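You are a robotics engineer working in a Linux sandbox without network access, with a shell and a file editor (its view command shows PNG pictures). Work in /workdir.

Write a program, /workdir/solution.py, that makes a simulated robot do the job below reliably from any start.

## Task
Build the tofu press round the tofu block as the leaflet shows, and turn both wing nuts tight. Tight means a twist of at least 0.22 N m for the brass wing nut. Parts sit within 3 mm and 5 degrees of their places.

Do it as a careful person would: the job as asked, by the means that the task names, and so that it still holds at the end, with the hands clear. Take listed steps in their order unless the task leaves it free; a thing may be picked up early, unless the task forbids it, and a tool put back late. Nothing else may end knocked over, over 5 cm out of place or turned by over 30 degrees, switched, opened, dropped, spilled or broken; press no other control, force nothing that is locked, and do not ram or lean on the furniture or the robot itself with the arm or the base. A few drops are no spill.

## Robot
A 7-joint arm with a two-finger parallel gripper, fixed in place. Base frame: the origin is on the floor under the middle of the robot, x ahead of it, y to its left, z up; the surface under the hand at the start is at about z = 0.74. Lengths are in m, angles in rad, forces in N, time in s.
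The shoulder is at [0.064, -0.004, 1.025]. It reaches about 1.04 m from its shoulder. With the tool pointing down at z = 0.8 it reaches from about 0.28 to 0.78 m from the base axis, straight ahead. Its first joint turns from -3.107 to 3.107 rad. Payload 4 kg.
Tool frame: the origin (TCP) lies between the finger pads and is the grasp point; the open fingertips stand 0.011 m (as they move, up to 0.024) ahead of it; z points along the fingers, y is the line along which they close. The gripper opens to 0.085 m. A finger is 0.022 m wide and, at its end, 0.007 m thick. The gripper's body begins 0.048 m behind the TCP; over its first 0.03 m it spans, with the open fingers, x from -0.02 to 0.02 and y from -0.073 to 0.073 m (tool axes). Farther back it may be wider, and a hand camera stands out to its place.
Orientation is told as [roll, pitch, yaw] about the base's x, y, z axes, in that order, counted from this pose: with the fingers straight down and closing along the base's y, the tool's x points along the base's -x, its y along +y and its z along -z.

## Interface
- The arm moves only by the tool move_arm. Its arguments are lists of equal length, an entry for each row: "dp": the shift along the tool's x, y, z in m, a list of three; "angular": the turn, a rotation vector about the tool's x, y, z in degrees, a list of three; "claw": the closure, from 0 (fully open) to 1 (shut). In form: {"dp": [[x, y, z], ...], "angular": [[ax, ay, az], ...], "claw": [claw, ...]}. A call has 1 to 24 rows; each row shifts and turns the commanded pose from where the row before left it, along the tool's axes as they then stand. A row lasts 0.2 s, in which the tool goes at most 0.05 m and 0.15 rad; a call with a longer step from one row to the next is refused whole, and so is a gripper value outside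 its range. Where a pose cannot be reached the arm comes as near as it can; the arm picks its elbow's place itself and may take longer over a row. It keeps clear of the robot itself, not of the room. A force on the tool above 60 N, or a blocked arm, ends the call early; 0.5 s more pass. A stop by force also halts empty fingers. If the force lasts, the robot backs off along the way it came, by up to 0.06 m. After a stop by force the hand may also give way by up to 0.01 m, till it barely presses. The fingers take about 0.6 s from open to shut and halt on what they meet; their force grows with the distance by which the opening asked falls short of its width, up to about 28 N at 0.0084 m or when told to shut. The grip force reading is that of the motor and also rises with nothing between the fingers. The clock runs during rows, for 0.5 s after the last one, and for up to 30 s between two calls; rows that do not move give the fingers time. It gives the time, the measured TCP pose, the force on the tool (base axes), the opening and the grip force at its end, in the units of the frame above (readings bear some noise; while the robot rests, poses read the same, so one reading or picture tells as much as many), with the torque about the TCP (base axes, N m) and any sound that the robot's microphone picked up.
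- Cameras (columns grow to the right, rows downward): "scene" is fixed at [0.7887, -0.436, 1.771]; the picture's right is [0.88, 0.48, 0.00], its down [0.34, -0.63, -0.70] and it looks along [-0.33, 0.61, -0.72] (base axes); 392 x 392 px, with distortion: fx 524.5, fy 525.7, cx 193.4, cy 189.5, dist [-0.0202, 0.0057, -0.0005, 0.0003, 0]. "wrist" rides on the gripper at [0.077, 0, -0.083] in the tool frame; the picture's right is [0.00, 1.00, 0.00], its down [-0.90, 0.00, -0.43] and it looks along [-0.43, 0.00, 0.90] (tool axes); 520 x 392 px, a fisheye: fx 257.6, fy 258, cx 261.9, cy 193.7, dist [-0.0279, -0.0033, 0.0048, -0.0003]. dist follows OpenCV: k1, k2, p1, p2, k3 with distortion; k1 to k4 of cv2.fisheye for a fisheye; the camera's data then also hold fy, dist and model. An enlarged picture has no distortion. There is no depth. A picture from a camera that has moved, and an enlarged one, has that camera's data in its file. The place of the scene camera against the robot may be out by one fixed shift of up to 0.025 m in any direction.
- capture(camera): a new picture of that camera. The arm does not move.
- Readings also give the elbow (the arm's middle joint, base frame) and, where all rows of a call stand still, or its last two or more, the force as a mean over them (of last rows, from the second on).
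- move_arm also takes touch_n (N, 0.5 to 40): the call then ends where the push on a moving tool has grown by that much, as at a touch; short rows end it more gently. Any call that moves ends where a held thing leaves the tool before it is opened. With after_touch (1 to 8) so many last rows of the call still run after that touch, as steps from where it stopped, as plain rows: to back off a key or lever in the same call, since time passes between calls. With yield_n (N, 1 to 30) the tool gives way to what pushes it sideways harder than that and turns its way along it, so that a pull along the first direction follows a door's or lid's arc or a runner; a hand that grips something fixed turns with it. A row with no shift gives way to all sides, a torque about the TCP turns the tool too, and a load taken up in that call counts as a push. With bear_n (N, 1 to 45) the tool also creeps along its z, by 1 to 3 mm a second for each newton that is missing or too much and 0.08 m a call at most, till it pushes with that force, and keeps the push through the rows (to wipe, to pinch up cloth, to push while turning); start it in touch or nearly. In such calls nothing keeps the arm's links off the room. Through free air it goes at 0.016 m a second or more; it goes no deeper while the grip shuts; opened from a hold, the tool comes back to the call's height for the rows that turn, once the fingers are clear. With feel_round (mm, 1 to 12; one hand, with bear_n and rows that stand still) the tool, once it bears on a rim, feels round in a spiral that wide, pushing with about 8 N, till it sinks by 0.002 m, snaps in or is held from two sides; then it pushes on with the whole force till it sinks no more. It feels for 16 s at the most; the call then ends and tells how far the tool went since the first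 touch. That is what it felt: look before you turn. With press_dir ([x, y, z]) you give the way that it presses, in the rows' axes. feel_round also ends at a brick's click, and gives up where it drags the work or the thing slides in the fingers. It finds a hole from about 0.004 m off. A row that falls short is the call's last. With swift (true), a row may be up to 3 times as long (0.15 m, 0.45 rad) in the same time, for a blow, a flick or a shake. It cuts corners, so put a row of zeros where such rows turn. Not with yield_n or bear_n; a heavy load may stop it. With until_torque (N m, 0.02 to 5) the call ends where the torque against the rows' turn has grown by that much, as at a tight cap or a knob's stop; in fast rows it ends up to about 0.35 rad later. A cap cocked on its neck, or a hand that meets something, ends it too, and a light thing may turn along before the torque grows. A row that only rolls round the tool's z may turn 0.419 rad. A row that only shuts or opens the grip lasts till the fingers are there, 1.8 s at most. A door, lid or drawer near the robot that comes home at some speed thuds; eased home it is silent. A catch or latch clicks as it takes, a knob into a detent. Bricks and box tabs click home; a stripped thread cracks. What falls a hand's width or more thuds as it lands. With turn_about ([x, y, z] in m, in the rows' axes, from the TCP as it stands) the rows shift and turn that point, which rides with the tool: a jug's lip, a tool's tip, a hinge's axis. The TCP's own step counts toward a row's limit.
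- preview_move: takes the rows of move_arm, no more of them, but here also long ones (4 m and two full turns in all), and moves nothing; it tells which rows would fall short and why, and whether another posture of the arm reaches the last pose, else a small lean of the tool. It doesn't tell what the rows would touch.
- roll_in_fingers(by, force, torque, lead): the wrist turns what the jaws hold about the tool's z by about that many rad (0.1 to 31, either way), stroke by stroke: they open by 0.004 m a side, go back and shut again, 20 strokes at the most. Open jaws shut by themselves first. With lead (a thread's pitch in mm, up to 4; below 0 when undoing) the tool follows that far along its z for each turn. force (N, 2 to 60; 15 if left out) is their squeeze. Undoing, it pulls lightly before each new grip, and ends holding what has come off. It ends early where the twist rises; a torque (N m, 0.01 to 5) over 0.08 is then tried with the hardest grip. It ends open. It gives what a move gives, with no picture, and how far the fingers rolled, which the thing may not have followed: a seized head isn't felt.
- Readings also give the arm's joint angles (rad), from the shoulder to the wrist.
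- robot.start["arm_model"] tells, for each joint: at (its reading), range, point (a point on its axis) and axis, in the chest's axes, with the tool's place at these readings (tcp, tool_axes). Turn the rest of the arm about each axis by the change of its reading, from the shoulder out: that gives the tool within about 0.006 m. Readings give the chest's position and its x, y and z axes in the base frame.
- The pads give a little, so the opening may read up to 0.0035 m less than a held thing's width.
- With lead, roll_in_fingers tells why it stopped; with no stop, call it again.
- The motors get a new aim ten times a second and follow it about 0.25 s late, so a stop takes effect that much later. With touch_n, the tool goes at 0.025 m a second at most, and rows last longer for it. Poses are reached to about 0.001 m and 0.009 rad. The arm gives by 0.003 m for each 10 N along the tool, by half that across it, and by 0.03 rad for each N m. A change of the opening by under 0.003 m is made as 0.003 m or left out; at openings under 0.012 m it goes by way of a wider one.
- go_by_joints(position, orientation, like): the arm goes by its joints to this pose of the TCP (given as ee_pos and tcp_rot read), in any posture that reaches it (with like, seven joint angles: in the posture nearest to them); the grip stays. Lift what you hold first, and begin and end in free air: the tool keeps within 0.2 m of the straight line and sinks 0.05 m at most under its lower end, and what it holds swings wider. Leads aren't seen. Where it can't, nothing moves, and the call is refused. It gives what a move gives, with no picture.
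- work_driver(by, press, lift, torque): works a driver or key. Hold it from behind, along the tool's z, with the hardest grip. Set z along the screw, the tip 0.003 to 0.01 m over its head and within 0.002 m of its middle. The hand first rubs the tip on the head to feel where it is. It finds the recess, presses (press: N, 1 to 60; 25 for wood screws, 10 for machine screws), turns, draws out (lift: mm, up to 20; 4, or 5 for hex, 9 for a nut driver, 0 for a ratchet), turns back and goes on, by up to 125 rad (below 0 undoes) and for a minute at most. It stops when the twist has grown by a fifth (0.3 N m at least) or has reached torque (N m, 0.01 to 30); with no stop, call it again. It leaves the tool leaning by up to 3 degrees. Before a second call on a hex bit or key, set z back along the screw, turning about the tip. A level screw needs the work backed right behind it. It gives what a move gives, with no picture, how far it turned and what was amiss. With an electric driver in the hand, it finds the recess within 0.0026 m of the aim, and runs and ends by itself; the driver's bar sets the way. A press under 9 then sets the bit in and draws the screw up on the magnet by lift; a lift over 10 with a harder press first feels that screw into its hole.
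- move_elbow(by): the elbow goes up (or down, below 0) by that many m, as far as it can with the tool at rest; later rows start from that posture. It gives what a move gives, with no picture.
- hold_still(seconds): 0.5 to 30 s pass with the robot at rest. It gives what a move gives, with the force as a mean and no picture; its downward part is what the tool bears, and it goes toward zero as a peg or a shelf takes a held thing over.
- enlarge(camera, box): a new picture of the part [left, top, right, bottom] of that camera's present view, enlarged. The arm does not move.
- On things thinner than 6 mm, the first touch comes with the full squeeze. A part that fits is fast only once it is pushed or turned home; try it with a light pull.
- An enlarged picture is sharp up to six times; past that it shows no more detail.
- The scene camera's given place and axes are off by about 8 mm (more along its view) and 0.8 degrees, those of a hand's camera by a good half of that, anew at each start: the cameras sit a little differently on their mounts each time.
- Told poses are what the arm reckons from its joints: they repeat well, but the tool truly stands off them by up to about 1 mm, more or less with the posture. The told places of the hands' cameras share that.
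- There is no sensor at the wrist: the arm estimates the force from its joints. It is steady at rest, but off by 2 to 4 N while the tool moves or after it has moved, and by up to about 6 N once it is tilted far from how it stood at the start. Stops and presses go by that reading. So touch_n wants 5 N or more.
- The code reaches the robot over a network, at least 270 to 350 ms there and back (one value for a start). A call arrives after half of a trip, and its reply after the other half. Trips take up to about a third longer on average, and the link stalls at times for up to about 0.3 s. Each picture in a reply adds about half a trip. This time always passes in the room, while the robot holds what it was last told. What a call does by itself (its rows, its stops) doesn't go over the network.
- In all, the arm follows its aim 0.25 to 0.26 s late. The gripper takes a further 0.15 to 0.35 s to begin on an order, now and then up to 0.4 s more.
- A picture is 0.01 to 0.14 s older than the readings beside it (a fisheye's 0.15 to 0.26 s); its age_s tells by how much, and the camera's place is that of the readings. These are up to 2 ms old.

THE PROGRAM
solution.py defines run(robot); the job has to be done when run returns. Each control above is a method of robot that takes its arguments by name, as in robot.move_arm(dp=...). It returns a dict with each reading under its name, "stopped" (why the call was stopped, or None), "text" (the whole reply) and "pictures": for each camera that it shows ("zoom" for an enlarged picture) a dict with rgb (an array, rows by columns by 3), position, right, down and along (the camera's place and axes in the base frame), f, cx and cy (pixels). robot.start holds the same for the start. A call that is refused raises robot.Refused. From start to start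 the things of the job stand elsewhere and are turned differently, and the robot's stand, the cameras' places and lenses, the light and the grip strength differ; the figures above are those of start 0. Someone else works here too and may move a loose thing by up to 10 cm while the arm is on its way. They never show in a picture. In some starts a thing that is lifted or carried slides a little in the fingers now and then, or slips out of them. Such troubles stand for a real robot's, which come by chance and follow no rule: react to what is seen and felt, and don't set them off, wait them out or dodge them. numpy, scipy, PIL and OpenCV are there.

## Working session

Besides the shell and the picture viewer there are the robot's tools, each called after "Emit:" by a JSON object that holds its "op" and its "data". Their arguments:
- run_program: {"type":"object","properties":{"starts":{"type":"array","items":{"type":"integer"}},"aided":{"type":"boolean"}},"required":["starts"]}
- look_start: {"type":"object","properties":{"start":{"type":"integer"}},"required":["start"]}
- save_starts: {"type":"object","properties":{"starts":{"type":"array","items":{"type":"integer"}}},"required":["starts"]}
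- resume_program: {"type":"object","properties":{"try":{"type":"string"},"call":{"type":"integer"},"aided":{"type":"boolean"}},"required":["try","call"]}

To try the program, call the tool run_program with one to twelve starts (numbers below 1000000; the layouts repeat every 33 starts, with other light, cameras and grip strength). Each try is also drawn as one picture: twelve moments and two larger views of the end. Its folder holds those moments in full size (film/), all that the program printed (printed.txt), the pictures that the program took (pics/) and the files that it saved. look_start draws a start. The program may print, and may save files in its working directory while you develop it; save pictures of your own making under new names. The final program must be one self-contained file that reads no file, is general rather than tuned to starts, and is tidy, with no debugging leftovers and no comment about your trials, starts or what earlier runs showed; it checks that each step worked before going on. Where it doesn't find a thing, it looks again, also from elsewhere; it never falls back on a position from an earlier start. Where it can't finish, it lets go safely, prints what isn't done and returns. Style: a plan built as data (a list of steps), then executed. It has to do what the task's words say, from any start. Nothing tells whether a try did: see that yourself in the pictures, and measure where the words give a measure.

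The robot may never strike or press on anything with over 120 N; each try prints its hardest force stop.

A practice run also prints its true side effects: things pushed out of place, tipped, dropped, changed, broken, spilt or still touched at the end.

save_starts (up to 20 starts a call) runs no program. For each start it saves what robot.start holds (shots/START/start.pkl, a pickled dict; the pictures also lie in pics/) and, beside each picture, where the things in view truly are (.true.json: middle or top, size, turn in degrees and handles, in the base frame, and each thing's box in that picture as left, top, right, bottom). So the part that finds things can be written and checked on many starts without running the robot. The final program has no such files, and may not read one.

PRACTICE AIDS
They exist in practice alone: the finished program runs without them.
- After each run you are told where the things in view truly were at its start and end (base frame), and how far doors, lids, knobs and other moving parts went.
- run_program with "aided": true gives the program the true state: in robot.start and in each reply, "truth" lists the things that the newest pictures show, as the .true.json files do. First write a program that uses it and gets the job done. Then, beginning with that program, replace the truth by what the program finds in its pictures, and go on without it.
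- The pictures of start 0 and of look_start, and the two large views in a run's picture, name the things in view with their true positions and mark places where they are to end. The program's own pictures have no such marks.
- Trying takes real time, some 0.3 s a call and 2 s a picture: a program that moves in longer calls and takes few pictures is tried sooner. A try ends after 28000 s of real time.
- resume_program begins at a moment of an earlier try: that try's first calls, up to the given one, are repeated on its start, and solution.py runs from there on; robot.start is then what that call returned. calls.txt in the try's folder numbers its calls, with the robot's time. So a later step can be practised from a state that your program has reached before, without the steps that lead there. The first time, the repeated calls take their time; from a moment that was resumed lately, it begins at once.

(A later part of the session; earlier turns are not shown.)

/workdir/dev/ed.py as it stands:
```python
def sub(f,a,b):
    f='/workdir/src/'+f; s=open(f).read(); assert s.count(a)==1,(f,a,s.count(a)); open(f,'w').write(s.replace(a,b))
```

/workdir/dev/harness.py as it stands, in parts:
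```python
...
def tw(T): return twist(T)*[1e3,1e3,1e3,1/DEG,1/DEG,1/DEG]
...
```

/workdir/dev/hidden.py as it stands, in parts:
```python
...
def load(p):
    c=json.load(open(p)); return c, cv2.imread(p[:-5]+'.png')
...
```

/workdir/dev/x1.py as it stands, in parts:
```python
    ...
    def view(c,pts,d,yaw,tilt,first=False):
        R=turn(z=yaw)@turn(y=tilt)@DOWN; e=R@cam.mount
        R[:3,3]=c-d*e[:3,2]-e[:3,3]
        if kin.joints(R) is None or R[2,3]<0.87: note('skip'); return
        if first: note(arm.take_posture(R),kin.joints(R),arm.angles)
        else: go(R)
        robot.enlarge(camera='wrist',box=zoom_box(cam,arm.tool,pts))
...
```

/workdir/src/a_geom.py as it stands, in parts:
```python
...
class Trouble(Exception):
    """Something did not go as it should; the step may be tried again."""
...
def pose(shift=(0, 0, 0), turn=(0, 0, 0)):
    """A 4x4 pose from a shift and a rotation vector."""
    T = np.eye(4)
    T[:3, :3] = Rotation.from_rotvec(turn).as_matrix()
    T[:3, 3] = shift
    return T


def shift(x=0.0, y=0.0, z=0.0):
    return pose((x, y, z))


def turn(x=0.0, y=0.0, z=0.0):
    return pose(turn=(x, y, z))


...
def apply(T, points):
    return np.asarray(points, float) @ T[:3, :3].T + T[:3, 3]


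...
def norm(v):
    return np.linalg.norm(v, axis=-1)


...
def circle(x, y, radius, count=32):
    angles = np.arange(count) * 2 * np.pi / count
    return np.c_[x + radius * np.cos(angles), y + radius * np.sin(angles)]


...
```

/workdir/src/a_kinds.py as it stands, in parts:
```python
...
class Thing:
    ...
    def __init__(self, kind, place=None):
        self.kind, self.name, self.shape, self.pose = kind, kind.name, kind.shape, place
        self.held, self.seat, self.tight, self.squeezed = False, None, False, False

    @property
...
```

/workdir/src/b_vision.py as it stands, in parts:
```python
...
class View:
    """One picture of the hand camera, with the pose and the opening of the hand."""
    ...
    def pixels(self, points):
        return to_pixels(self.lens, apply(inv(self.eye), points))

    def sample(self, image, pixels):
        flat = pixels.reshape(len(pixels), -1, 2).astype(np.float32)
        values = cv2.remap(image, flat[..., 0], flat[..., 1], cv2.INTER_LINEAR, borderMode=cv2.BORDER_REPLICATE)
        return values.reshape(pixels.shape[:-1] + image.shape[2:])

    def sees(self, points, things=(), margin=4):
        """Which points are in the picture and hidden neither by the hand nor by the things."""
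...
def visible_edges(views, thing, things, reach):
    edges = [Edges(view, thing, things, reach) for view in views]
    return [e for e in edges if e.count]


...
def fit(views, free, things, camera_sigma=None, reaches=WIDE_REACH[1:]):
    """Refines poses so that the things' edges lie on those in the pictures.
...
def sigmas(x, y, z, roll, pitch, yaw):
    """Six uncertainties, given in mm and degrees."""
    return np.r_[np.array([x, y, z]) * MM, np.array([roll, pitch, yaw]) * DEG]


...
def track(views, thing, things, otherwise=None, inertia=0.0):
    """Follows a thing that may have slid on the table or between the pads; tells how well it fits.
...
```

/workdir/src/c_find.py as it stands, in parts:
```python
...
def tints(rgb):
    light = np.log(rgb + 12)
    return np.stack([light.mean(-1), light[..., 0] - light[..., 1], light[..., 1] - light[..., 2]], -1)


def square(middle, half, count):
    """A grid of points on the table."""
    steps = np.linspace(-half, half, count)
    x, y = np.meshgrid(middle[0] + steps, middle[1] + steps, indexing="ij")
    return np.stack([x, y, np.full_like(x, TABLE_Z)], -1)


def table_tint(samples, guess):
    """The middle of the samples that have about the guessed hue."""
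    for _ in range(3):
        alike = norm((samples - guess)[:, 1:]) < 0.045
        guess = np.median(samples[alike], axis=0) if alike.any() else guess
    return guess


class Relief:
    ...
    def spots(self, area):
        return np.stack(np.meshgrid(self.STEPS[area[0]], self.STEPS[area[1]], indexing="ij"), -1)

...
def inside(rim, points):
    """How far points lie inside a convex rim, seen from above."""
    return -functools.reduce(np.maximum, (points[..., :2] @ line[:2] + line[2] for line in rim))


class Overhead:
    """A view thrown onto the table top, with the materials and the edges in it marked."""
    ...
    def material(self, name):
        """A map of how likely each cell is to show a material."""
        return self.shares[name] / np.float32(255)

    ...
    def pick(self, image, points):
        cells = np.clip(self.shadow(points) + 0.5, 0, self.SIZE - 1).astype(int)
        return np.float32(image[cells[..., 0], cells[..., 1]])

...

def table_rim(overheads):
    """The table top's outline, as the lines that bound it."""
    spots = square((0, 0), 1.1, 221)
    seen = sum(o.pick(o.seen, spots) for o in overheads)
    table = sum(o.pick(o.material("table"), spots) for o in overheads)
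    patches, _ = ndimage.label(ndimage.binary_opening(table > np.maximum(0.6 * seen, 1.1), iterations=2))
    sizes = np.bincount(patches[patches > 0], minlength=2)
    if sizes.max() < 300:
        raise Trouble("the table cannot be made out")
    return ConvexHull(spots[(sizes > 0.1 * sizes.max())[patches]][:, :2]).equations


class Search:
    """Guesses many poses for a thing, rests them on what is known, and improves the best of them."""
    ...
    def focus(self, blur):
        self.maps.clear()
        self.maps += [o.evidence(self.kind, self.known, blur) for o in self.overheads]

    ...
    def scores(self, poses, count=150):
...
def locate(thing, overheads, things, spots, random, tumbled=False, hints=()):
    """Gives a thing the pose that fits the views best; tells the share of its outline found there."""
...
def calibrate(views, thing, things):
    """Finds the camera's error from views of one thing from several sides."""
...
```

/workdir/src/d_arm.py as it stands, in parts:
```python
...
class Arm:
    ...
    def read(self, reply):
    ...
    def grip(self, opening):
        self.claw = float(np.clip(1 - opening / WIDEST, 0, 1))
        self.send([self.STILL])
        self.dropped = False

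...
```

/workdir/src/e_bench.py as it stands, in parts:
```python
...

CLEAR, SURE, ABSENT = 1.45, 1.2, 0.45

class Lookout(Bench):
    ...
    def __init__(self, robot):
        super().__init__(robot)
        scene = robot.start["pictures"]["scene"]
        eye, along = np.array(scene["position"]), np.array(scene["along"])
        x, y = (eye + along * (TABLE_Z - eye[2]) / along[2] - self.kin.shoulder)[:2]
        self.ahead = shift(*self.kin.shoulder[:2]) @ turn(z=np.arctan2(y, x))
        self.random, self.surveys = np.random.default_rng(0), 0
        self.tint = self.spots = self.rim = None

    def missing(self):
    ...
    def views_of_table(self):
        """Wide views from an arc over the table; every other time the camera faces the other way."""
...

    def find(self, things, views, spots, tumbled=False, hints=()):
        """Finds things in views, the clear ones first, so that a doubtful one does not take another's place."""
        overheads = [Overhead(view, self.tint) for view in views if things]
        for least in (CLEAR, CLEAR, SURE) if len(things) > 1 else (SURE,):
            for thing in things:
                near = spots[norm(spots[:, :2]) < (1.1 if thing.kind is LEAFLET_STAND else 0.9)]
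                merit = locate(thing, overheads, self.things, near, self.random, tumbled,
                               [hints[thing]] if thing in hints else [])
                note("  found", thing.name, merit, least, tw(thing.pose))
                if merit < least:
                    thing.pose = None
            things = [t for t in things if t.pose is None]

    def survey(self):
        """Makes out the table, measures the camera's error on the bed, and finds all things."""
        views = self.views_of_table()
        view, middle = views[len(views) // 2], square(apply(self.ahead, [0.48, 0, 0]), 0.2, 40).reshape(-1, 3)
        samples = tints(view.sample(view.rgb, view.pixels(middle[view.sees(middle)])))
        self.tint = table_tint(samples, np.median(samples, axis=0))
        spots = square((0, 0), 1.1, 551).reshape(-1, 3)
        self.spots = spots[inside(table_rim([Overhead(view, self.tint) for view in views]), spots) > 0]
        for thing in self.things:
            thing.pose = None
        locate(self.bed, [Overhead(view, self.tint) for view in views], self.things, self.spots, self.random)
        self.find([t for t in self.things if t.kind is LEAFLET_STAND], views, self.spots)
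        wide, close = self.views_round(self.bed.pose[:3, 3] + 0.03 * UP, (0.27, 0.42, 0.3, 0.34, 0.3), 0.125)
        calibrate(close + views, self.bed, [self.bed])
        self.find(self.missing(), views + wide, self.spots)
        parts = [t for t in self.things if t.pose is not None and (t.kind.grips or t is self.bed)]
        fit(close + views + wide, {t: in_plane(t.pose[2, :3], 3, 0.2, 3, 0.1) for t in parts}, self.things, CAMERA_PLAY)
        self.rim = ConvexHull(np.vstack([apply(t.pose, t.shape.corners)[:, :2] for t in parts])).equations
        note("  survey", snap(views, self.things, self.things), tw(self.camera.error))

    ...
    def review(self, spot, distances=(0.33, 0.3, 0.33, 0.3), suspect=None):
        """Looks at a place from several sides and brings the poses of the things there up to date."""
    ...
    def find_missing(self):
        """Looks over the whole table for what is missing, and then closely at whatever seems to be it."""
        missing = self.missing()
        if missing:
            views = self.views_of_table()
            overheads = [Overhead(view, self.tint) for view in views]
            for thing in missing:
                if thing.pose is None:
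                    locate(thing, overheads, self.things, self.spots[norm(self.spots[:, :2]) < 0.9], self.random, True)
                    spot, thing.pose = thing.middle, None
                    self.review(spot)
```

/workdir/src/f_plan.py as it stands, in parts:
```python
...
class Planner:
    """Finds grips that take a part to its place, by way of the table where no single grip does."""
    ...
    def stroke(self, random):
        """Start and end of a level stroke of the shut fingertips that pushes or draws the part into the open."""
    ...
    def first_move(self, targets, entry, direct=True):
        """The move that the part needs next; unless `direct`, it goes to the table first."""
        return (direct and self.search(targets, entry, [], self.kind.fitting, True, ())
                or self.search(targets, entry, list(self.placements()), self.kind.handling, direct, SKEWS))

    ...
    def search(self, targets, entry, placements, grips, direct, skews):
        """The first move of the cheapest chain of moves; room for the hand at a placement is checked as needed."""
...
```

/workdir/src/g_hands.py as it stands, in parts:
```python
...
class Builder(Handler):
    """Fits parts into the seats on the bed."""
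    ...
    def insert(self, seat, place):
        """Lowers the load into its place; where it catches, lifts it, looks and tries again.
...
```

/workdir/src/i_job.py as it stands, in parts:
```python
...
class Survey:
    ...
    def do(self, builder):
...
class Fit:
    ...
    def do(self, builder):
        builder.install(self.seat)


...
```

```bash
cd /workdir && cat dev/harness.py | head -60; cat dev/snap.py; cat > dev/rp.py <<'EOF'
"""helpers: the debug source with printing notes, and a try's pictures as views"""
import sys, glob, json, pickle, types, numpy as np, cv2
np.set_printoptions(precision=2,suppress=True,linewidth=170)
S=types.ModuleType('sol'); sys.modules['sol']=S
import os
exec(compile(''.join(open(f).read() for f in sorted(glob.glob(os.environ.get('SRC','/workdir/src')+'/*.py'))),'sol','exec'),S.__dict__)
SHOW=['found']
def note(tag,*a):
    if any(s in tag for s in SHOW): print(tag,*[round(float(x),2) if isinstance(x,(float,np.floating)) else x for x in a],flush=True)
S.note=note; S.snap=lambda *a:''
S.tw=lambda T:None if T is None else np.r_[T[:3,3]*1000,np.degrees(S.Rotation.from_matrix(T[:3,:3]).as_euler('xyz'))].round(0)
def pic(p):
    c=json.load(open(p)); c['rgb']=cv2.imread(p[:-5]+'.png')[...,::-1].copy(); return c
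num=lambda p:int(p.split('/')[-1].split('_')[0])
def files(run): return sorted([p for p in glob.glob(run+'/pics/*.json') if 'scene' not in p],key=num)
def bench(run):
    class R: start=pickle.load(open('/workdir/shots/8594/start.pkl','rb')); Refused=RuntimeError
    return S.Builder(R,[s.seat for s in S.PLAN if isinstance(s,S.Fit)])
def surveyed(run):
    b=bench(run); fs=files(run)
    wr=[p for p in fs if 'wrist' in p][1:12]; zo=[p for p in fs if 'zoom' in p][:5]
    b.V=V=lambda p:S.View(pic(p),b.camera,0.085)
    b.table=[V(p) for p in wr[:6]]; b.wide=[V(p) for p in wr[6:]]; b.close=[V(p) for p in zo]
    b.views_of_table=lambda:b.table; b.views_round=lambda *a:(b.wide,b.close)
    b.ahead=S.shift(*b.kin.shoulder[:2])@S.turn(z=ahead(run,b))
    b.survey(); return b
def ahead(run,b):
    c=json.load(open(run+'/pics/000_scene.json')); e,a=np.array(c['position']),np.array(c['along'])
    x,y=(e+a*(0.74-e[2])/a[2]-b.kin.shoulder)[:2]; return np.arctan2(y,x)
def draw(view,things,mid=None,half=60,size=400):
    im=view.lens['rgb'][...,::-1].copy()
    if mid is None: c=np.array(im.shape[1::-1])/2; half=c[0]
    else: c=view.pixels(np.array([mid],float))[0]
    s=size/2/half; t=cv2.warpAffine(im,np.array([[s,0,size/2-s*c[0]],[0,s,size/2-s*c[1]]]),(size,size),flags=cv2.INTER_CUBIC)
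    for th in things:
        if th.pose is None: continue
        col=(0,255,0) if th.kind.grips else (255,255,0)
        for e in S.visible_edges([view],th,things,S.MM):
            for q in (e.at-c)*s+size/2: cv2.circle(t,tuple(np.rint(q).astype(int).tolist()),0,col,-1)
    return t
EOF
cat > /tmp/d1.py <<'EOF'
import sys; sys.path.insert(0,'/workdir/dev')
from rp import *
import rp
b=surveyed('/workdir/runs/069_start11239')
for t in b.things: print(t.name,None if t.pose is None else S.tw(t.pose))
pickle.dump(dict(poses=[t.pose for t in b.things],err=b.camera.error,tint=b.tint,spots=b.spots,rim=b.rim),open('/tmp/s11239.pkl','wb'))
vs=[v for v in b.table+b.wide if v.sees(np.array([[.166,.586,.77]]))[0]]
cv2.imwrite('/tmp/v.png',np.vstack([np.hstack([draw(v,b.things,[.166,.586,.77],95) for v in (vs*2)[i:i+3]]) for i in (0,3)]))
EOF
cat > /tmp/d2.py <<'EOF'
import sys; sys.path.insert(0,'/workdir/dev')
from rp import *
b=surveyed('/workdir/runs/069_start14222')
pickle.dump(dict(poses=[t.pose for t in b.things],err=b.camera.error,tint=b.tint,spots=b.spots,rim=b.rim),open('/tmp/s14222.pkl','wb'))
for t in b.things: print(t.name,None if t.pose is None else S.tw(t.pose))
EOF
python3 /tmp/d2.py > /tmp/d2.txt 2>&1 & python3 /tmp/d1.py; wait; tail -14 /tmp/d2.txt
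```

```text
import pickle as _pk, time as _time, traceback as _tb
_run=run
def _clean(r):
    return {k:v for k,v in r.items() if k!='truth'}
class _Spy:
    def __init__(s,r): s._r=r; s.start=_clean(r.start); s.Refused=r.Refused; s.log=[('start',{},r.start)]; s.truth=r.start.get('truth')
    def __getattr__(s,n):
        f=getattr(s._r,n)
        def g(**k):
            try: r=f(**k)
            except s.Refused as e: s.log.append((n,k,str(e))); note('REFUSED',n,str(e)[:200]); raise
            s.log.append((n,k,r))
            if r.get('truth'): s.truth=r['truth']
            return _clean(r)
        return g
_F=open('note.txt','w')
def note(*a):
    print(*[np.round(x,2).tolist() if isinstance(x,(np.ndarray,float,np.floating)) else x for x in a],file=_F,flush=True)
def tw(T): return twist(T)*[1e3,1e3,1e3,1/DEG,1/DEG,1/DEG]
def run(robot):
    spy=_Spy(robot)
    try: globals().get('main',_run)(spy)
    except Exception: note(_tb.format_exc()); print(_tb.format_exc()[-600:])
    finally: _pk.dump(spy.log,open('log.pkl','wb'))

import os as _os
_os.makedirs('ov',exist_ok=True); _N=[0]
def overlay(view,things,show,k=1.5):
    im=cv2.resize(view.lens['rgb'][:,:,::-1],None,fx=k,fy=k,interpolation=cv2.INTER_CUBIC)
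    for t in show:
        if t.pose is None: continue
        e=Edges(view,t,things,0.001)
        if not e.count: continue
        miss,c=e.peaks(0.0006); noise=np.hypot(0.3,0.12e-3*e.scale)
        for p,m,cc,n,o in zip(e.at,miss,c,noise,e.outline):
            q=(p+0.5)*k-0.5
            cv2.circle(im,(int(q[0]*16),int(q[1]*16)),20 if o else 12,(0,255,0) if cc>2 and abs(m)<3*n else (0,0,255),-1,cv2.LINE_AA,4)
    return im
def snap(views,things,show):
    _N[0]+=1
    for i,v in enumerate(views): cv2.imwrite(f'ov/{_N[0]:03d}_{i}.jpg',overlay(v,things,show))
    return '#%d'%_N[0]
  found leaflet 1.71 1.2 [705. 623. 740.   0.  -0. -47.]
  found tofu 1.99 1.45 [446. 193. 746.   0.   0. -46.]
  found drain board 1.92 1.45 [512. 560. 741.  -0.   0. 156.]
  found cross bar 1.8 1.45 [649. 355. 740.   0.  -0. 132.]
  found lid 1.81 1.45 [572. 276. 740.   0.   0. 126.]
  found long board 1.8 1.45 [215. 643. 746.   1.   0. -41.]
  found long board 1.81 1.45 [183. 605. 746.  -0.  -0. 139.]
  found short board 0.89 1.45 [556. 256. 748.   0.  -0. -54.]
  found short board 1.05 1.45 [236. 625. 754.   0.   0. -41.]
  found wing nut 1.65 1.45 [328. 330. 749.  90.   0. -22.]
  found wing nut 0.79 1.45 [315. 331. 760.  90.  -0.  12.]
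  found rack 1.35 1.45 [166. 586. 740.  -0.   0. -41.]
  found dish 1.48 1.45 [447. 199. 740.  -0.   0. -42.]
  found short board 0.87 1.45 [564. 275. 770.  -0.   0. 127.]
  found short board 1.03 1.45 [233. 627. 755.   0.   0. -41.]
  found wing nut 0.8 1.45 [340. 320. 760.  90.  -0. -62.]
  found rack 1.35 1.45 [166. 586. 740.  -0.   0. -41.]
  found short board 0.91 1.2 [215. 631. 784.   0.   0. -41.]
  found short board 0.86 1.2 [559. 251. 748.   0.  -0. -54.]
  found wing nut 0.79 1.2 [332. 329. 764.  90.  -0. -28.]
  found rack 1.32 1.2 [166. 586. 740.  -0.   0. -41.]
press bed [ 261.  460.  740.   -0.    0. -138.]
leaflet [705. 623. 740.   0.  -0. -47.]
tofu [446. 193. 746.   0.   0. -46.]
drain board [512. 560. 741.  -0.   0. 156.]
cross bar [649. 355. 740.   0.  -0. 132.]
lid [572. 276. 740.   0.   0. 126.]
long board [215. 643. 746.   0.   0. -41.]
long board [182. 605. 746.  -0.  -0. 139.]
short board None
short board None
wing nut [328. 330. 749.  90.   0. -22.]
wing nut None
rack [166. 586. 740.  -0.   0. -41.]
dish [447. 199. 740.  -0.   0. -42.]
press bed [234. 401. 740.  -0.  -0. -47.]
leaflet [547. 758. 741.  -0.   1. -47.]
tofu [461. 161. 746.   0.  -0. -53.]
drain board [495. 402. 740.   0.  -0.  76.]
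cross bar [706. 380. 740.   0.  -0. 129.]
lid [ 669.  143.  740.    0.    0. -127.]
long board [292. 639. 745.  -0.  -0. 130.]
long board [329. 671. 746.  -1.  -0. 130.]
short board [215. 573. 746.  -0.   0. -50.]
short board [254. 606. 746.   0.  -0. 130.]
wing nut [356. 490. 749.  90.  -0. -81.]
wing nut [  47.  691.  749.   90.   -0. -161.]
rack [272. 622. 739.  -0.   0. 130.]
dish [462. 162. 739.  -0.  -0. -50.]
```

View /tmp/v.png

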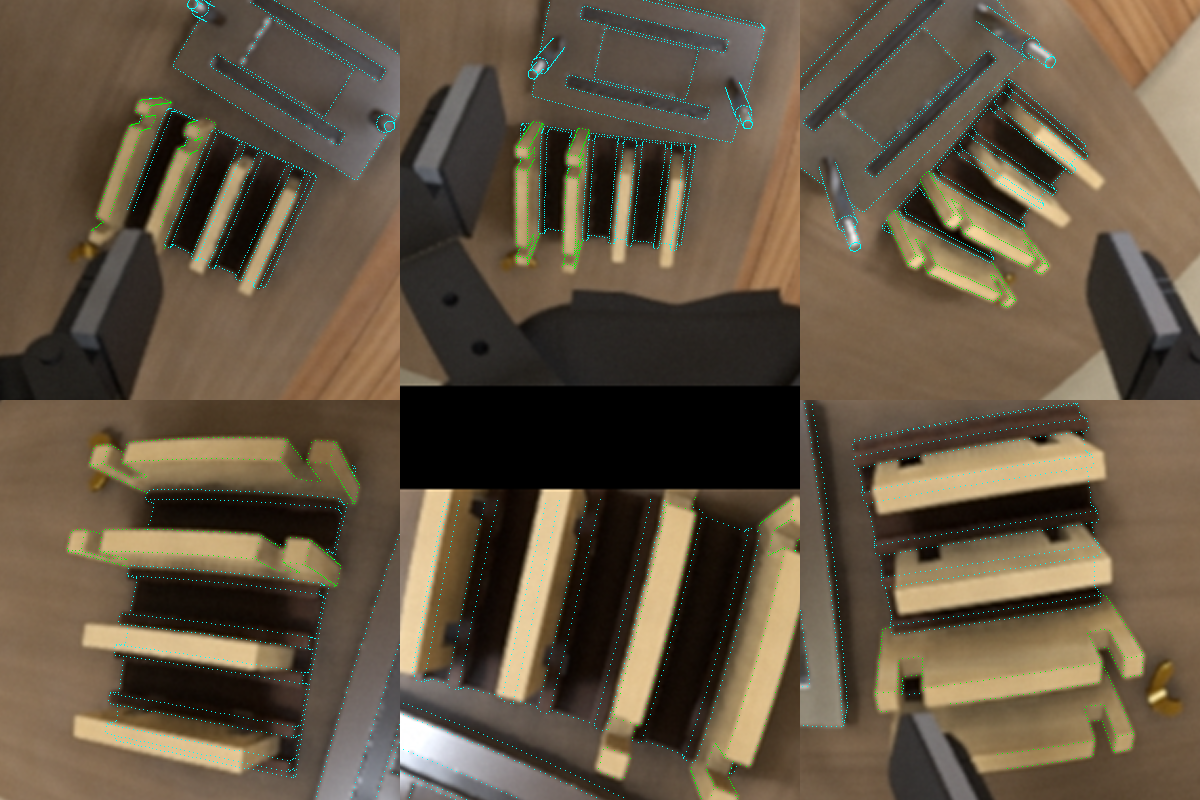

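```bash
cd /workdir && cat > /tmp/d3.py <<'EOF'
import sys; sys.path.insert(0,'/workdir/dev')
from rp import *
def rimpic(run,marks):
    b=bench(run); fs=files(run); views=[S.View(pic(p),b.camera,0.085) for p in [p for p in fs if 'wrist' in p][1:7]]
    b.ahead=S.shift(*b.kin.shoulder[:2])@S.turn(z=ahead(run,b))
    view,middle=views[3],S.square(S.apply(b.ahead,[0.48,0,0]),0.2,40).reshape(-1,3)
    samples=S.tints(view.sample(view.rgb,view.pixels(middle[view.sees(middle)])))
    tint=S.table_tint(samples,np.median(samples,axis=0)); os_=[S.Overhead(v,tint) for v in views]
    rim=S.table_rim(os_); g=S.square((0,0),1.1,221)
    seen=sum(o.pick(o.seen,g) for o in os_); table=sum(o.pick(o.material('table'),g) for o in os_)
    col=sum(o.view.sample(o.view.rgb,o.view.pixels(g))*o.pick(o.seen,g)[...,None] for o in os_)/np.maximum(seen,1)[...,None]
    ok=S.ndimage.binary_opening(table>np.maximum(0.6*seen,1.1),iterations=2)
    a=col[...,::-1].astype(np.uint8).copy(); c=np.dstack([seen*50,ok*200,table*0]).clip(0,255).astype(np.uint8)
    out=[]
    for im in (a,c):
        im=cv2.resize(im,None,fx=3,fy=3,interpolation=cv2.INTER_NEAREST); ins=cv2.resize((S.inside(rim,g)>0).astype(np.uint8),None,fx=3,fy=3,interpolation=cv2.INTER_NEAREST)
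        cv2.drawContours(im,cv2.findContours(ins,cv2.RETR_EXTERNAL,cv2.CHAIN_APPROX_NONE)[0],-1,(0,0,255),1)
        for x,y in marks: cv2.circle(im,(int((y+1.1)*300+1),int((x+1.1)*300+1)),3,(255,0,255),-1)
        out.append(im[240:,90:])
    print(run,'inside (mm)',S.inside(rim,np.array(marks))*1000)
    return np.hstack(out)
if __name__=='__main__':
  cv2.imwrite('/tmp/v.png',np.vstack([rimpic('/workdir/runs/069_start11239',[(.117,.53),(.15,.567),(.183,.605),(.216,.643),(.139,.739)]),rimpic('/workdir/runs/069_start14222',[(.287,.676),(.043,.704),(.215,.574)])]))
EOF
python3 /tmp/d3.py
```

```text
/workdir/runs/069_start11239 inside (mm) [-118.35  -94.52  -71.29  -50.   -157.84]
/workdir/runs/069_start14222 inside (mm) [ 86.81  -7.14 165.11]
```

View /tmp/v.png

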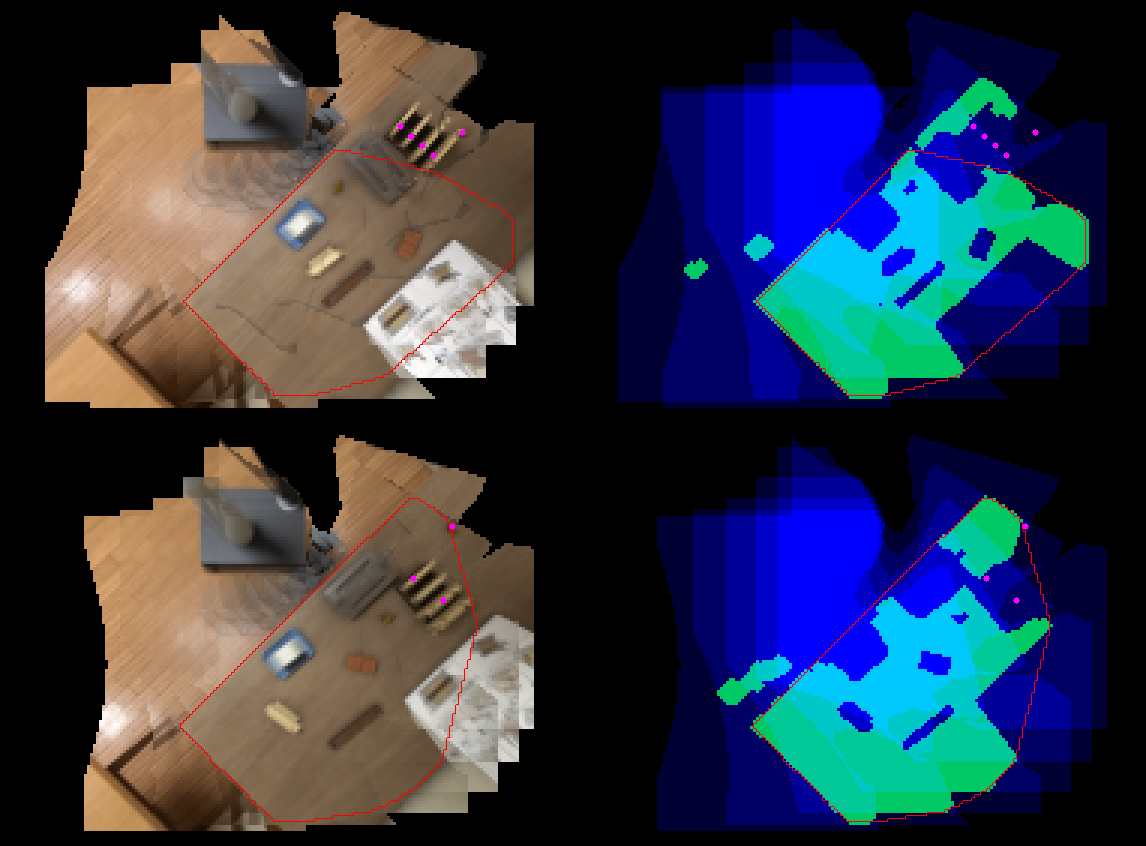

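```bash
cd /workdir && cat > /tmp/d4.py <<'EOF'
import sys; sys.path.insert(0,'/workdir/dev')
from rp import *
import rp
run='/workdir/runs/069_start14222'
def state():
    b=bench(run); st=pickle.load(open('/tmp/s14222.pkl','rb'))
    for t,p in zip(b.things,st['poses']): t.pose=p
    b.camera.error,b.tint,b.spots,b.rim=st['err'],st['tint'],st['spots'],st['rim']
    for seat in b.seats[:-1]:
        t=next(t for t in b.things if t.kind is seat.kind and not t.seat); t.seat=seat; t.pose=b.bed.pose@seat.place
    nut=next(t for t in b.things if t.kind is S.WING_NUT and not t.seat); nut.pose=None
    return b,nut
def groups():
    fs=files(run); out=[]; i=0
    kinds=''.join('w' if 'wrist' in p else 'z' for p in fs)
    import re
    for m in re.finditer('(wz){4}|w{6}(?=wz)',kinds): out.append(fs[m.start():m.end()])
    return out
if __name__=='__main__':
    b,nut=state(); G=groups(); P=np.array([.287,.676,.759])
    rp.SHOW[:]=['found','cand']
    for g in G[-44:]:
        if 'zoom' in g[1]:
            c=json.load(open(g[1])); im=cv2.imread(g[1][:-5]+'.png'); d=np.array(c['along'])+(260-c['cx'])/c['f']*np.array(c['right'])+(260-c['cy'])/c['f']*np.array(c['down'])
            print(num(g[0]),(np.array(c['position'])+d*(0.78-c['position'][2])/d[2])[:2].round(2),end='; ')
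    print()
    g=G[-1]; views=[S.View(pic(p),b.camera,0.085) for p in g[::2]+g[1::2]]
    near=b.spots[S.norm(b.spots[:,:2]-P[:2])<0.26]
    print(S.locate(nut,[S.Overhead(v,b.tint) for v in views],b.things,near,b.random,True))
    cv2.imwrite('/tmp/v.png',np.vstack([np.hstack([draw(v,b.things,P,h,300) for v in vs]) for vs,h in ((views[:4],30),(views[4:],70))]))
EOF
python3 /tmp/d4.py
```

```text
2432 [0.3  0.66]; 2482 [0.31 0.66]; 2508 [0.3  0.58]; 2554 [0.3  0.66]; 2604 [0.3  0.66]; 2630 [0.3  0.58]; 2676 [0.3  0.66]; 2726 [0.3  0.66]; 2752 [0.3  0.58]; 2798 [0.3  0.66]; 2847 [0.3  0.66]; 2874 [0.3  0.58]; 2920 [0.3  0.66]; 2968 [0.3  0.66]; 2994 [0.29 0.58]; 3041 [0.3  0.66]; 3090 [0.3  0.66]; 3116 [0.29 0.58]; 3162 [0.3  0.66]; 3212 [0.3  0.66]; 3238 [0.29 0.58]; 3284 [0.3  0.66]; 3333 [0.3  0.66]; 3360 [0.29 0.58]; 3406 [0.3  0.66]; 3455 [0.3  0.66]; 
    cand wing nut False 0.76 0.44 [301. 678. 754.  90.  -0. -65.]
    cand wing nut False 0.74 0.43 [294. 669. 754.  90.   0. 178.]
    cand wing nut False 0.73 0.43 [ 293.  670.  769. -180.   -0.  141.]
    cand wing nut False 0.69 0.4 [ 301.  670.  754.   90.   -0. -120.]
    cand wing nut True 1.08 0.7 [298. 674. 754.  58. -32. -70.]
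    cand wing nut True 0.82 0.52 [296. 671. 754.  18. -48. -51.]
    cand wing nut True 0.67 0.39 [ 299.  666.  771. -114.   55.   37.]
    cand wing nut True 0.7 0.44 [293. 669. 756.  87.  -1. 176.]
1.076475818481342
```

View /tmp/v.png

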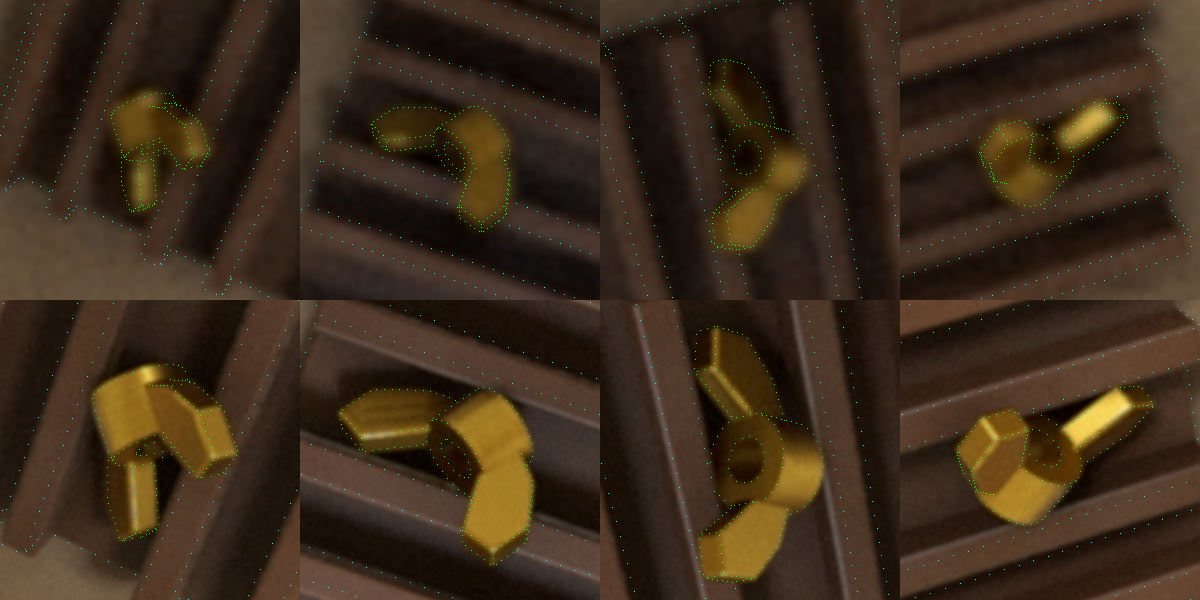

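```bash
cd /workdir && cp -r src src_bak_069 && cat > /tmp/d5.py <<'EOF'
import sys,re; sys.path.insert(0,'/workdir/dev')
from rp import *
from scipy.spatial import ConvexHull
def truth(n):
    out={}
    for f in glob.glob(f'/workdir/shots/{n%33}/pics/*.true.json'):
        d=json.load(open(f)); d=d if isinstance(d,list) else d.get('things',d)
        for t in d:
            if 'middle' in t and 'leaflet' not in t['name']: out[tuple(np.round(t['middle'][:2],3))]=t['name']
    return np.array(list(out))
g=S.square((0,0),1.1,221)
def top(os_):
    seen=sum(o.pick(o.seen,g) for o in os_); table=sum(o.pick(o.material('table'),g) for o in os_)
    patches,_=S.ndimage.label(S.ndimage.binary_opening(table>np.maximum(0.6*seen,1.1),iterations=2))
    sizes=np.bincount(patches[patches>0],minlength=2)
    return g[(sizes>0.1*sizes.max())[patches]][:,:2]
rect=lambda p:cv2.boxPoints(cv2.minAreaRect(np.float32(p)))
runs=[r for r in sorted(glob.glob('/workdir/runs/0[56]*_start*')) if re.search(r'/0(52|64|65|66|68|69)_',r)]
for run in runs[int(sys.argv[1])::2]:
    n=int(run.split('start')[1]); b=bench(run); fs=files(run); views=[S.View(pic(p),b.camera,0.085) for p in [p for p in fs if 'wrist' in p][1:12]]
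    b.ahead=S.shift(*b.kin.shoulder[:2])@S.turn(z=ahead(run,b))
    view,middle=views[3],S.square(S.apply(b.ahead,[0.48,0,0]),0.2,40).reshape(-1,3)
    samples=S.tints(view.sample(view.rgb,view.pixels(middle[view.sees(middle)])))
    tint=S.table_tint(samples,np.median(samples,axis=0)); os_=[S.Overhead(v,tint) for v in views]
    A,B=top(os_[:6]),top(os_); T=truth(n); near=g[S.norm(g[...,:2])<0.9]
    res=[]
    for P in (A,np.vstack([A,B]),rect(A),rect(np.vstack([A,B]))):
        rim=ConvexHull(P).equations; res.append('%5d %.2f'%(S.inside(rim,T).min()*1000,(S.inside(rim,near)>0).sum()*1e-4))
    print('%5d %2d'%(n,n%33),' | '.join(res),flush=True)
EOF
head -c 400 shots/19/pics/000_scene.true.json; echo; python3 /tmp/d5.py 0 > /tmp/o0.txt & python3 /tmp/d5.py 1 > /tmp/o1.txt; wait; echo "start layout: least margin mm, area  [6 views hull | 11 views hull | 6 rect | 11 rect]"; cat /tmp/o0.txt /tmp/o1.txt | sort -k3,3n | awk 'NR<=16 || NR%5==0'
```

```text
{"time_s": 0.0, "things": [{"name": "steel press bed", "centre": [0.262, 0.46, 0.805], "size": [0.21, 0.124, 0.131], "yaw": -138.0, "tilt": 0, "foot_top_z": [0.74, 0.871], "box": [109, 145, 193, 210]}, {"name": "slatted drain board", "centre": [0.513, 0.561, 0.747], "size": [0.092, 0.052, 0.014], "yaw": -24.0, "tilt": 0, "foot_top_z": [0.74, 0.754], "box": [229, 165, 265, 196]}, {"name": "firm tof
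start layout: least margin mm, area  [6 views hull | 11 views hull | 6 rect | 11 rect]Traceback (most recent call last):
  File "/tmp/d5.py", line 28, in <module>
    rim=ConvexHull(P).equations; res.append('%5d %.2f'%(S.inside(rim,T).min()*1000,(S.inside(rim,near)>0).sum()*1e-4))
                                                        ~~~~~~~~^^^^^^^
  File "sol", line 814, in inside
  File "sol", line 814, in <genexpr>
ValueError: matmul: Input operand 1 has a mismatch in its core dimension 0, with gufunc signature (n?,k),(k,m?)->(n?,m?) (size 2 is different from 0)
Traceback (most recent call last):
  File "/tmp/d5.py", line 28, in <module>
    rim=ConvexHull(P).equations; res.append('%5d %.2f'%(S.inside(rim,T).min()*1000,(S.inside(rim,near)>0).sum()*1e-4))
                                                        ~~~~~~~~^^^^^^^
  File "sol", line 814, in inside
  File "sol", line 814, in <genexpr>
ValueError: matmul: Input operand 1 has a mismatch in its core dimension 0, with gufunc signature (n?,k),(k,m?)->(n?,m?) (size 2 is different from 0)
```

```bash
cd /workdir && sed -i "s/'middle' in t/'centre' in t/; s/t\['middle'\]/t['centre']/" /tmp/d5.py && (python3 /tmp/d5.py 0 > /tmp/o0.txt & python3 /tmp/d5.py 1 > /tmp/o1.txt; wait); echo "start layout: least margin mm, area  [6 views hull | 11 views hull | 6 rect | 11 rect]"; cat /tmp/o0.txt /tmp/o1.txt | sort -k3,3n | awk 'NR<=14 || NR%5==0'; cat /tmp/o0.txt /tmp/o1.txt | wc -l; cat /tmp/o0.txt /tmp/o1.txt | sort -k12,12n | head -5;  cat /tmp/o0.txt /tmp/o1.txt | sort -k13,13n | tail -4
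```

```text
start layout: least margin mm, area  [6 views hull | 11 views hull | 6 rect | 11 rect]
11239 19  -157 0.42 |    95 0.56 |   -78 0.47 |    97 0.58
 8925 15   -21 0.52 |   -21 0.52 |   125 0.59 |   125 0.59
14222 32    -7 0.51 |    40 0.54 |     6 0.54 |    75 0.57
  990  0     2 0.50 |    52 0.55 |     8 0.53 |    74 0.57
 1321  1    24 0.52 |    43 0.56 |    43 0.57 |    43 0.57
12896 26    30 0.75 |    30 0.75 |    30 0.77 |    30 0.77
 9257 17    42 0.71 |    42 0.71 |    49 0.74 |    49 0.74
 1655  5    49 0.46 |    61 0.52 |    56 0.47 |    64 0.56
11571 21    50 0.51 |    55 0.55 |    55 0.52 |    63 0.58
 1988  8    56 0.63 |   114 0.68 |    87 0.67 |   114 0.71
11902 22    56 0.56 |    69 0.60 |    69 0.58 |    70 0.64
13227 27    57 0.60 |    57 0.60 |    68 0.62 |    68 0.62
12234 24    59 0.72 |    59 0.72 |    59 0.74 |    59 0.74
 5310 30    61 0.78 |    61 0.78 |    98 0.83 |    98 0.83
 8262 12    67 0.78 |    67 0.78 |    99 0.82 |    99 0.82
 7930 10    72 0.80 |    72 0.80 |    73 0.84 |    73 0.84
 2319  9    78 0.78 |    78 0.78 |   120 0.82 |   120 0.82
12565 25    97 0.79 |    97 0.79 |    97 0.82 |    97 0.82
 8594 14   102 0.83 |   102 0.83 |   145 0.88 |   145 0.88
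13558 28   147 0.72 |   147 0.72 |   147 0.73 |   147 0.73
40
12896 26    30 0.75 |    30 0.75 |    30 0.77 |    30 0.77
 1321  1    24 0.52 |    43 0.56 |    43 0.57 |    43 0.57
 9257 17    42 0.71 |    42 0.71 |    49 0.74 |    49 0.74
12234 24    59 0.72 |    59 0.72 |    59 0.74 |    59 0.74
11571 21    50 0.51 |    55 0.55 |    55 0.52 |    63 0.58
 5640 30    70 0.80 |    70 0.80 |   128 0.86 |   128 0.86
 8594 14   102 0.83 |   102 0.83 |   135 0.86 |   135 0.86
 3313 13   129 0.79 |   129 0.79 |   172 0.87 |   172 0.87
 8594 14   102 0.83 |   102 0.83 |   145 0.88 |   145 0.88
```

```bash
cd /workdir/dev && python3 - <<'EOF'
from ed import sub
sub('c_find.py','''def table_rim(overheads):
    """The table top's outline, as the lines that bound it."""
''','''def table_spots(overheads):
    """The places where the views show the bare table top."""
''')
sub('c_find.py','''    if sizes.max() < 300:
        raise Trouble("the table cannot be made out")
    return ConvexHull(spots[(sizes > 0.1 * sizes.max())[patches]][:, :2]).equations
''','''    return spots[(sizes > max(0.1 * sizes.max(), 30))[patches]][:, :2]
''')
sub('e_bench.py','''        self.tint = self.spots = self.rim = None
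''','''        self.tint = self.table = self.spots = self.rim = None
''')
sub('e_bench.py','''    def find(self, things, views, spots, tumbled=False, hints=()):''','''    def map_table(self, views):
        """Takes in more of the table, which is oblong, as the area to search; each survey looks farther out."""
        self.table = np.vstack([self.table, table_spots([Overhead(view, self.tint) for view in views])])
        if len(self.table) < 300:
            raise Trouble("the table cannot be made out")
        rim = ConvexHull(cv2.boxPoints(cv2.minAreaRect(np.float32(self.table)))).equations
        spots = square((0, 0), 1.1, 551).reshape(-1, 3)
        self.spots = spots[inside(rim, spots) > -0.02 * min(self.surveys - 1, 6)]

    def find(self, things, views, spots, tumbled=False, hints=()):''')
sub('e_bench.py','''        self.tint = table_tint(samples, np.median(samples, axis=0))
        spots = square((0, 0), 1.1, 551).reshape(-1, 3)
        self.spots = spots[inside(table_rim([Overhead(view, self.tint) for view in views]), spots) > 0]
''','''        self.tint, self.table = table_tint(samples, np.median(samples, axis=0)), np.empty((0, 2))
        self.map_table(views)
''')
sub('e_bench.py','''        calibrate(close + views, self.bed, [self.bed])
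''','''        calibrate(close + views, self.bed, [self.bed])
        self.map_table(views + wide)
''')
sub('e_bench.py','''            views = self.views_of_table()
            overheads = [''','''            views = self.views_of_table()
            self.map_table(views)
            overheads = [''')
EOF
cd /workdir && cat > /tmp/d6.py <<'EOF'
import sys; sys.path.insert(0,'/workdir/dev'); sys.path.insert(0,'/tmp')
from rp import *
import rp, d4
b,nut=d4.state(); G=[g for g in d4.groups() if 'zoom' in g[1]]; P=np.array([.287,.676,.759]); rp.SHOW[:]=[]
rack=next(t for t in b.things if t.kind is S.BOARD_RACK)
for g in G[-6:][int(sys.argv[1])::2]:
    views=[S.View(pic(p),b.camera,0.085) for p in g[::2]+g[1::2]]; os_=[S.Overhead(v,b.tint) for v in views]
    near=b.spots[S.norm(b.spots[:,:2]-P[:2])<0.26]
    m=S.locate(nut,os_,b.things,near,b.random,True); T=nut.pose
    share=S.fit(views,{nut:S.sigmas(.1,.1,.1,.1,.1,.1)},b.things,reaches=(0.8,))[nut][0]; nut.pose=None
    out=[]
    for known in (b.things,[t for t in b.things if t is not rack]):
        s=S.Search(nut.kind,os_,known,b.random,0.02); s.focus(0.2*s.grain); full=s.scores(T[None])[0]
        for mp in s.maps: mp[...,2:]=0
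        col=s.scores(T[None])[0]; out+=[col,full-col]
    print(num(g[0]),'merit %.2f share %.2f'%(m,share),S.tw(T),'colour/edges discounted, plain',np.array(out),flush=True)
EOF
python3 /tmp/d6.py 0 & python3 /tmp/d6.py 1; wait
```

```text
3284 merit 1.06 share 0.69 [298. 674. 753.  57. -33. -69.] colour/edges discounted, plain [0.3  0.12 0.5  0.17]
3238 merit 1.09 share 0.71 [298. 674. 754.  58. -33. -71.] colour/edges discounted, plain [0.3  0.12 0.49 0.17]
3360 merit 1.10 share 0.72 [298. 674. 754.  58. -32. -70.] colour/edges discounted, plain [0.29 0.12 0.51 0.21]
3333 merit 1.09 share 0.68 [298. 675. 753.  58. -32. -69.] colour/edges discounted, plain [0.29 0.12 0.5  0.18]
3455 merit 1.07 share 0.70 [298. 675. 754. -58.  32. 111.] colour/edges discounted, plain [0.29 0.12 0.49 0.17]
3406 merit 1.06 share 0.69 [298. 675. 754. -58.  32. 111.] colour/edges discounted, plain [0.29 0.12 0.49 0.16]
```

```bash
cd /workdir/dev && python3 - <<'EOF'
from ed import sub
sub('e_bench.py','CLEAR, SURE, ABSENT = 1.45, 1.2, 0.45','CLEAR, SURE, FAINT, ABSENT = 1.45, 1.2, 0.98, 0.45')
sub('e_bench.py','''        """Finds things in views, the clear ones first, so that a doubtful one does not take another's place."""
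''','''        """Finds things in views, the clear ones first, so that a doubtful one does not take another's place.

        A thing that has been missed again and again may lie half hidden, so a fainter fit will then do.
        """
''')
sub('e_bench.py','''                if merit < least:
                    thing.pose = None
            things = [t for t in things if t.pose is None]
''','''                if merit < (least if least > SURE else max(SURE - 0.06 * thing.misses, FAINT)):
                    thing.pose = None
                else:
                    thing.misses = 0
            things = [t for t in things if t.pose is None]
''')
sub('e_bench.py','''                    spot, thing.pose = thing.middle, None
                    self.review(spot)
''','''                    spot, thing.pose = thing.middle, None
                    thing.misses += 1
                    self.review(spot)
''')
sub('a_kinds.py','''        self.held, self.seat, self.tight, self.squeezed = False, None, False, False
''','''        self.held, self.seat, self.tight, self.squeezed, self.misses = False, None, False, False, 0
''')
EOF
cd /workdir && cat > /tmp/d7.py <<'EOF'
import sys; sys.path.insert(0,'/workdir/dev'); sys.path.insert(0,'/tmp')
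from rp import *
import rp, d4
b,nut=d4.state(); G=[g for g in d4.groups() if 'zoom' in g[1]]; P=np.array([.287,.676,.759])
print('first groups looking there:',[num(g[0]) for g in G][-46:-36])
g=G[-1]; views=[S.View(pic(p),b.camera,0.085) for p in g[::2]+g[1::2]]
near=b.spots[S.norm(b.spots[:,:2]-P[:2])<0.26]
for nut.misses in range(4):
    k=nut.misses; b.find([nut],views,near,True); print(k,nut.pose is not None)
    if nut.pose is not None: break
for v in views[4:]:
    T=nut.pose; print('track in one close view %.2f'%S.track([v],nut,b.things)); nut.pose=T
seat=b.seats[-1]; m=S.Planner(b,nut).first_move([b.bed.pose@p for p in seat.places],seat.entry+0.005)
print('move',m and (m.final,round(m.cost,1),m.room,m.grip.width,S.tw(nut.pose@m.approach),S.tw(m.to)))
print('stroke',[S.tw(T) for T in S.Planner(b,nut).stroke(b.random)])
EOF
python3 /tmp/d7.py > /tmp/d7.txt 2>&1 & python3 /tmp/d1.py | tail -14; wait; cat /tmp/d7.txt; cat dev/state.py dev/res.sh
```

```text
press bed [ 261.  460.  740.   -0.    0. -138.]
leaflet [705. 623. 740.   0.  -0. -47.]
tofu [446. 193. 746.  -0.  -0. 134.]
drain board [512. 560. 741.  -0.   0. 156.]
cross bar [649. 355. 740.  -0.   0. -48.]
lid [572. 276. 740.  -0.  -0. -54.]
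long board [182. 605. 746.  -0.   0. -41.]
long board [215. 643. 746.  -0.  -0. 139.]
short board [117. 529. 747.   0.   0. 139.]
short board [149. 567. 747.   0.  -0. 139.]
wing nut [328. 330. 749.  90.   0. -22.]
wing nut None
rack [166. 586. 740.   0.  -0. 139.]
dish [446. 195. 738.  -0.  -1. -43.]
first groups looking there: [1626, 1653, 1699, 1749, 1775, 1822, 1871, 1897, 1944, 1993]
  found wing nut 1.07 1.2 [298. 675. 754. -58.  32. 111.]
0 False
  found wing nut 1.07 1.2 [298. 674. 754.  58. -32. -70.]
1 False
  found wing nut 1.07 1.2 [298. 674. 754.  57. -32. -70.]
2 False
  found wing nut 1.07 1.2 [298. 674. 754.  58. -32. -70.]
3 True
track in one close view 0.83
track in one close view 0.76
track in one close view 0.80
track in one close view 0.89
move None
stroke [array([309., 652., 785., 180.,   0.,  45.]), array([274., 688., 785., 180.,   0.,  45.])]

_B=[]; _init=Builder.__init__
def _binit(s,*a): _init(s,*a); _B.append(s)
Builder.__init__=_binit
_note=note
def dump_state(b,n):
    _os.makedirs('st',exist_ok=True)
    __import__("pickle").dump(dict(things=[(t.pose,t.seat and t.seat.name,t.tight) for t in b.things],error=b.camera.error,rim=b.rim,tint=b.tint,spots=b.spots.astype('f4'),claw=b.arm.claw,start=b._start if hasattr(b,'_start') else b.robot.start),open(f'st/{n}.pkl','wb'))
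def note(*a):
    _note(*a)
    if a[0]=='STEP' and _B and _B[-1].rim is not None and not _B[-1].load: dump_state(_B[-1],a[2]-1+globals().get('CALL',0))
def restore(robot,path):
    st=_pk.load(open(path,'rb')); now=robot.start; robot.start=st['start']
    b=Builder(robot,[step.seat for step in PLAN if isinstance(step,Fit)]); b._start=robot.start; robot.start=now
    b.camera.error,b.rim,b.tint,b.spots,b.arm.claw,b.surveys=st['error'],st['rim'],st['tint'],st['spots'].astype(float),st['claw'],1
    for t,(T,s,tight) in zip(b.things,st['things']): t.pose,t.seat,t.tight=T,next((x for x in b.seats if x.name==s),None),tight
    b.arm.rest(); b.arm.aim=b.arm.tool
    return b

_LOOKS=[]
def _hook(cls,name):
    f=getattr(cls,name)
    def g(s,*a,**k):
        rec=dict(name=name,first=len(s.robot.log),error=s.camera.error,tint=s.tint,before=[(t.pose,t.held,t.seat and t.seat.name,t.shape.size[1]) for t in s.things],
                 thing=s.things.index(a[0]) if a and isinstance(a[0],Thing) else None,otherwise=a[1] if name=='measure' and len(a)>1 else None,spot=a[0] if name=='review' else None,opening=s.arm.opening)
        try: return f(s,*a,**k)
        finally:
            rec.update(last=len(s.robot.log),after=[t.pose for t in s.things]); _LOOKS.append(rec)
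            __import__('pickle').dump(_LOOKS,open('looks.pkl','wb'))
    setattr(cls,name,g)
_hook(Handler,'measure'); _hook(Builder,'look_at_bed'); _hook(Lookout,'review')
#!/bin/bash
# usage: res.sh runfolder call [extra.py] : builds a solution that goes on from that saved state
cd /workdir; cat > /tmp/res.py <<EE

CALL=$2
def main(robot):
    b=restore(robot,'/workdir/runs/$1/st/$2.pkl')
    globals().get('before',lambda b:None)(b)
    try: execute(PLAN,b)
    finally: withdraw(b)
    print('undone',[s.title for s in PLAN if not s.done(b)])
EE
dev/build.sh /tmp/res.py $3
Traceback (most recent call last):
  File "/tmp/d1.py", line 7, in <module>
    vs=[v for v in b.table+b.wide if v.sees(np.array([[.166,.586,.77]]))[0]]
                   ~~~~~~~^~~~~~~
ValueError: operands could not be broadcast together with shapes (8965,2) (5,) 
```

Emit:
{"op": "save_starts", "data": {"starts": [14222]}}

```text
shots/14222: start.pkl, pics/000_scene.true.json, pics/000_wrist.true.json
```

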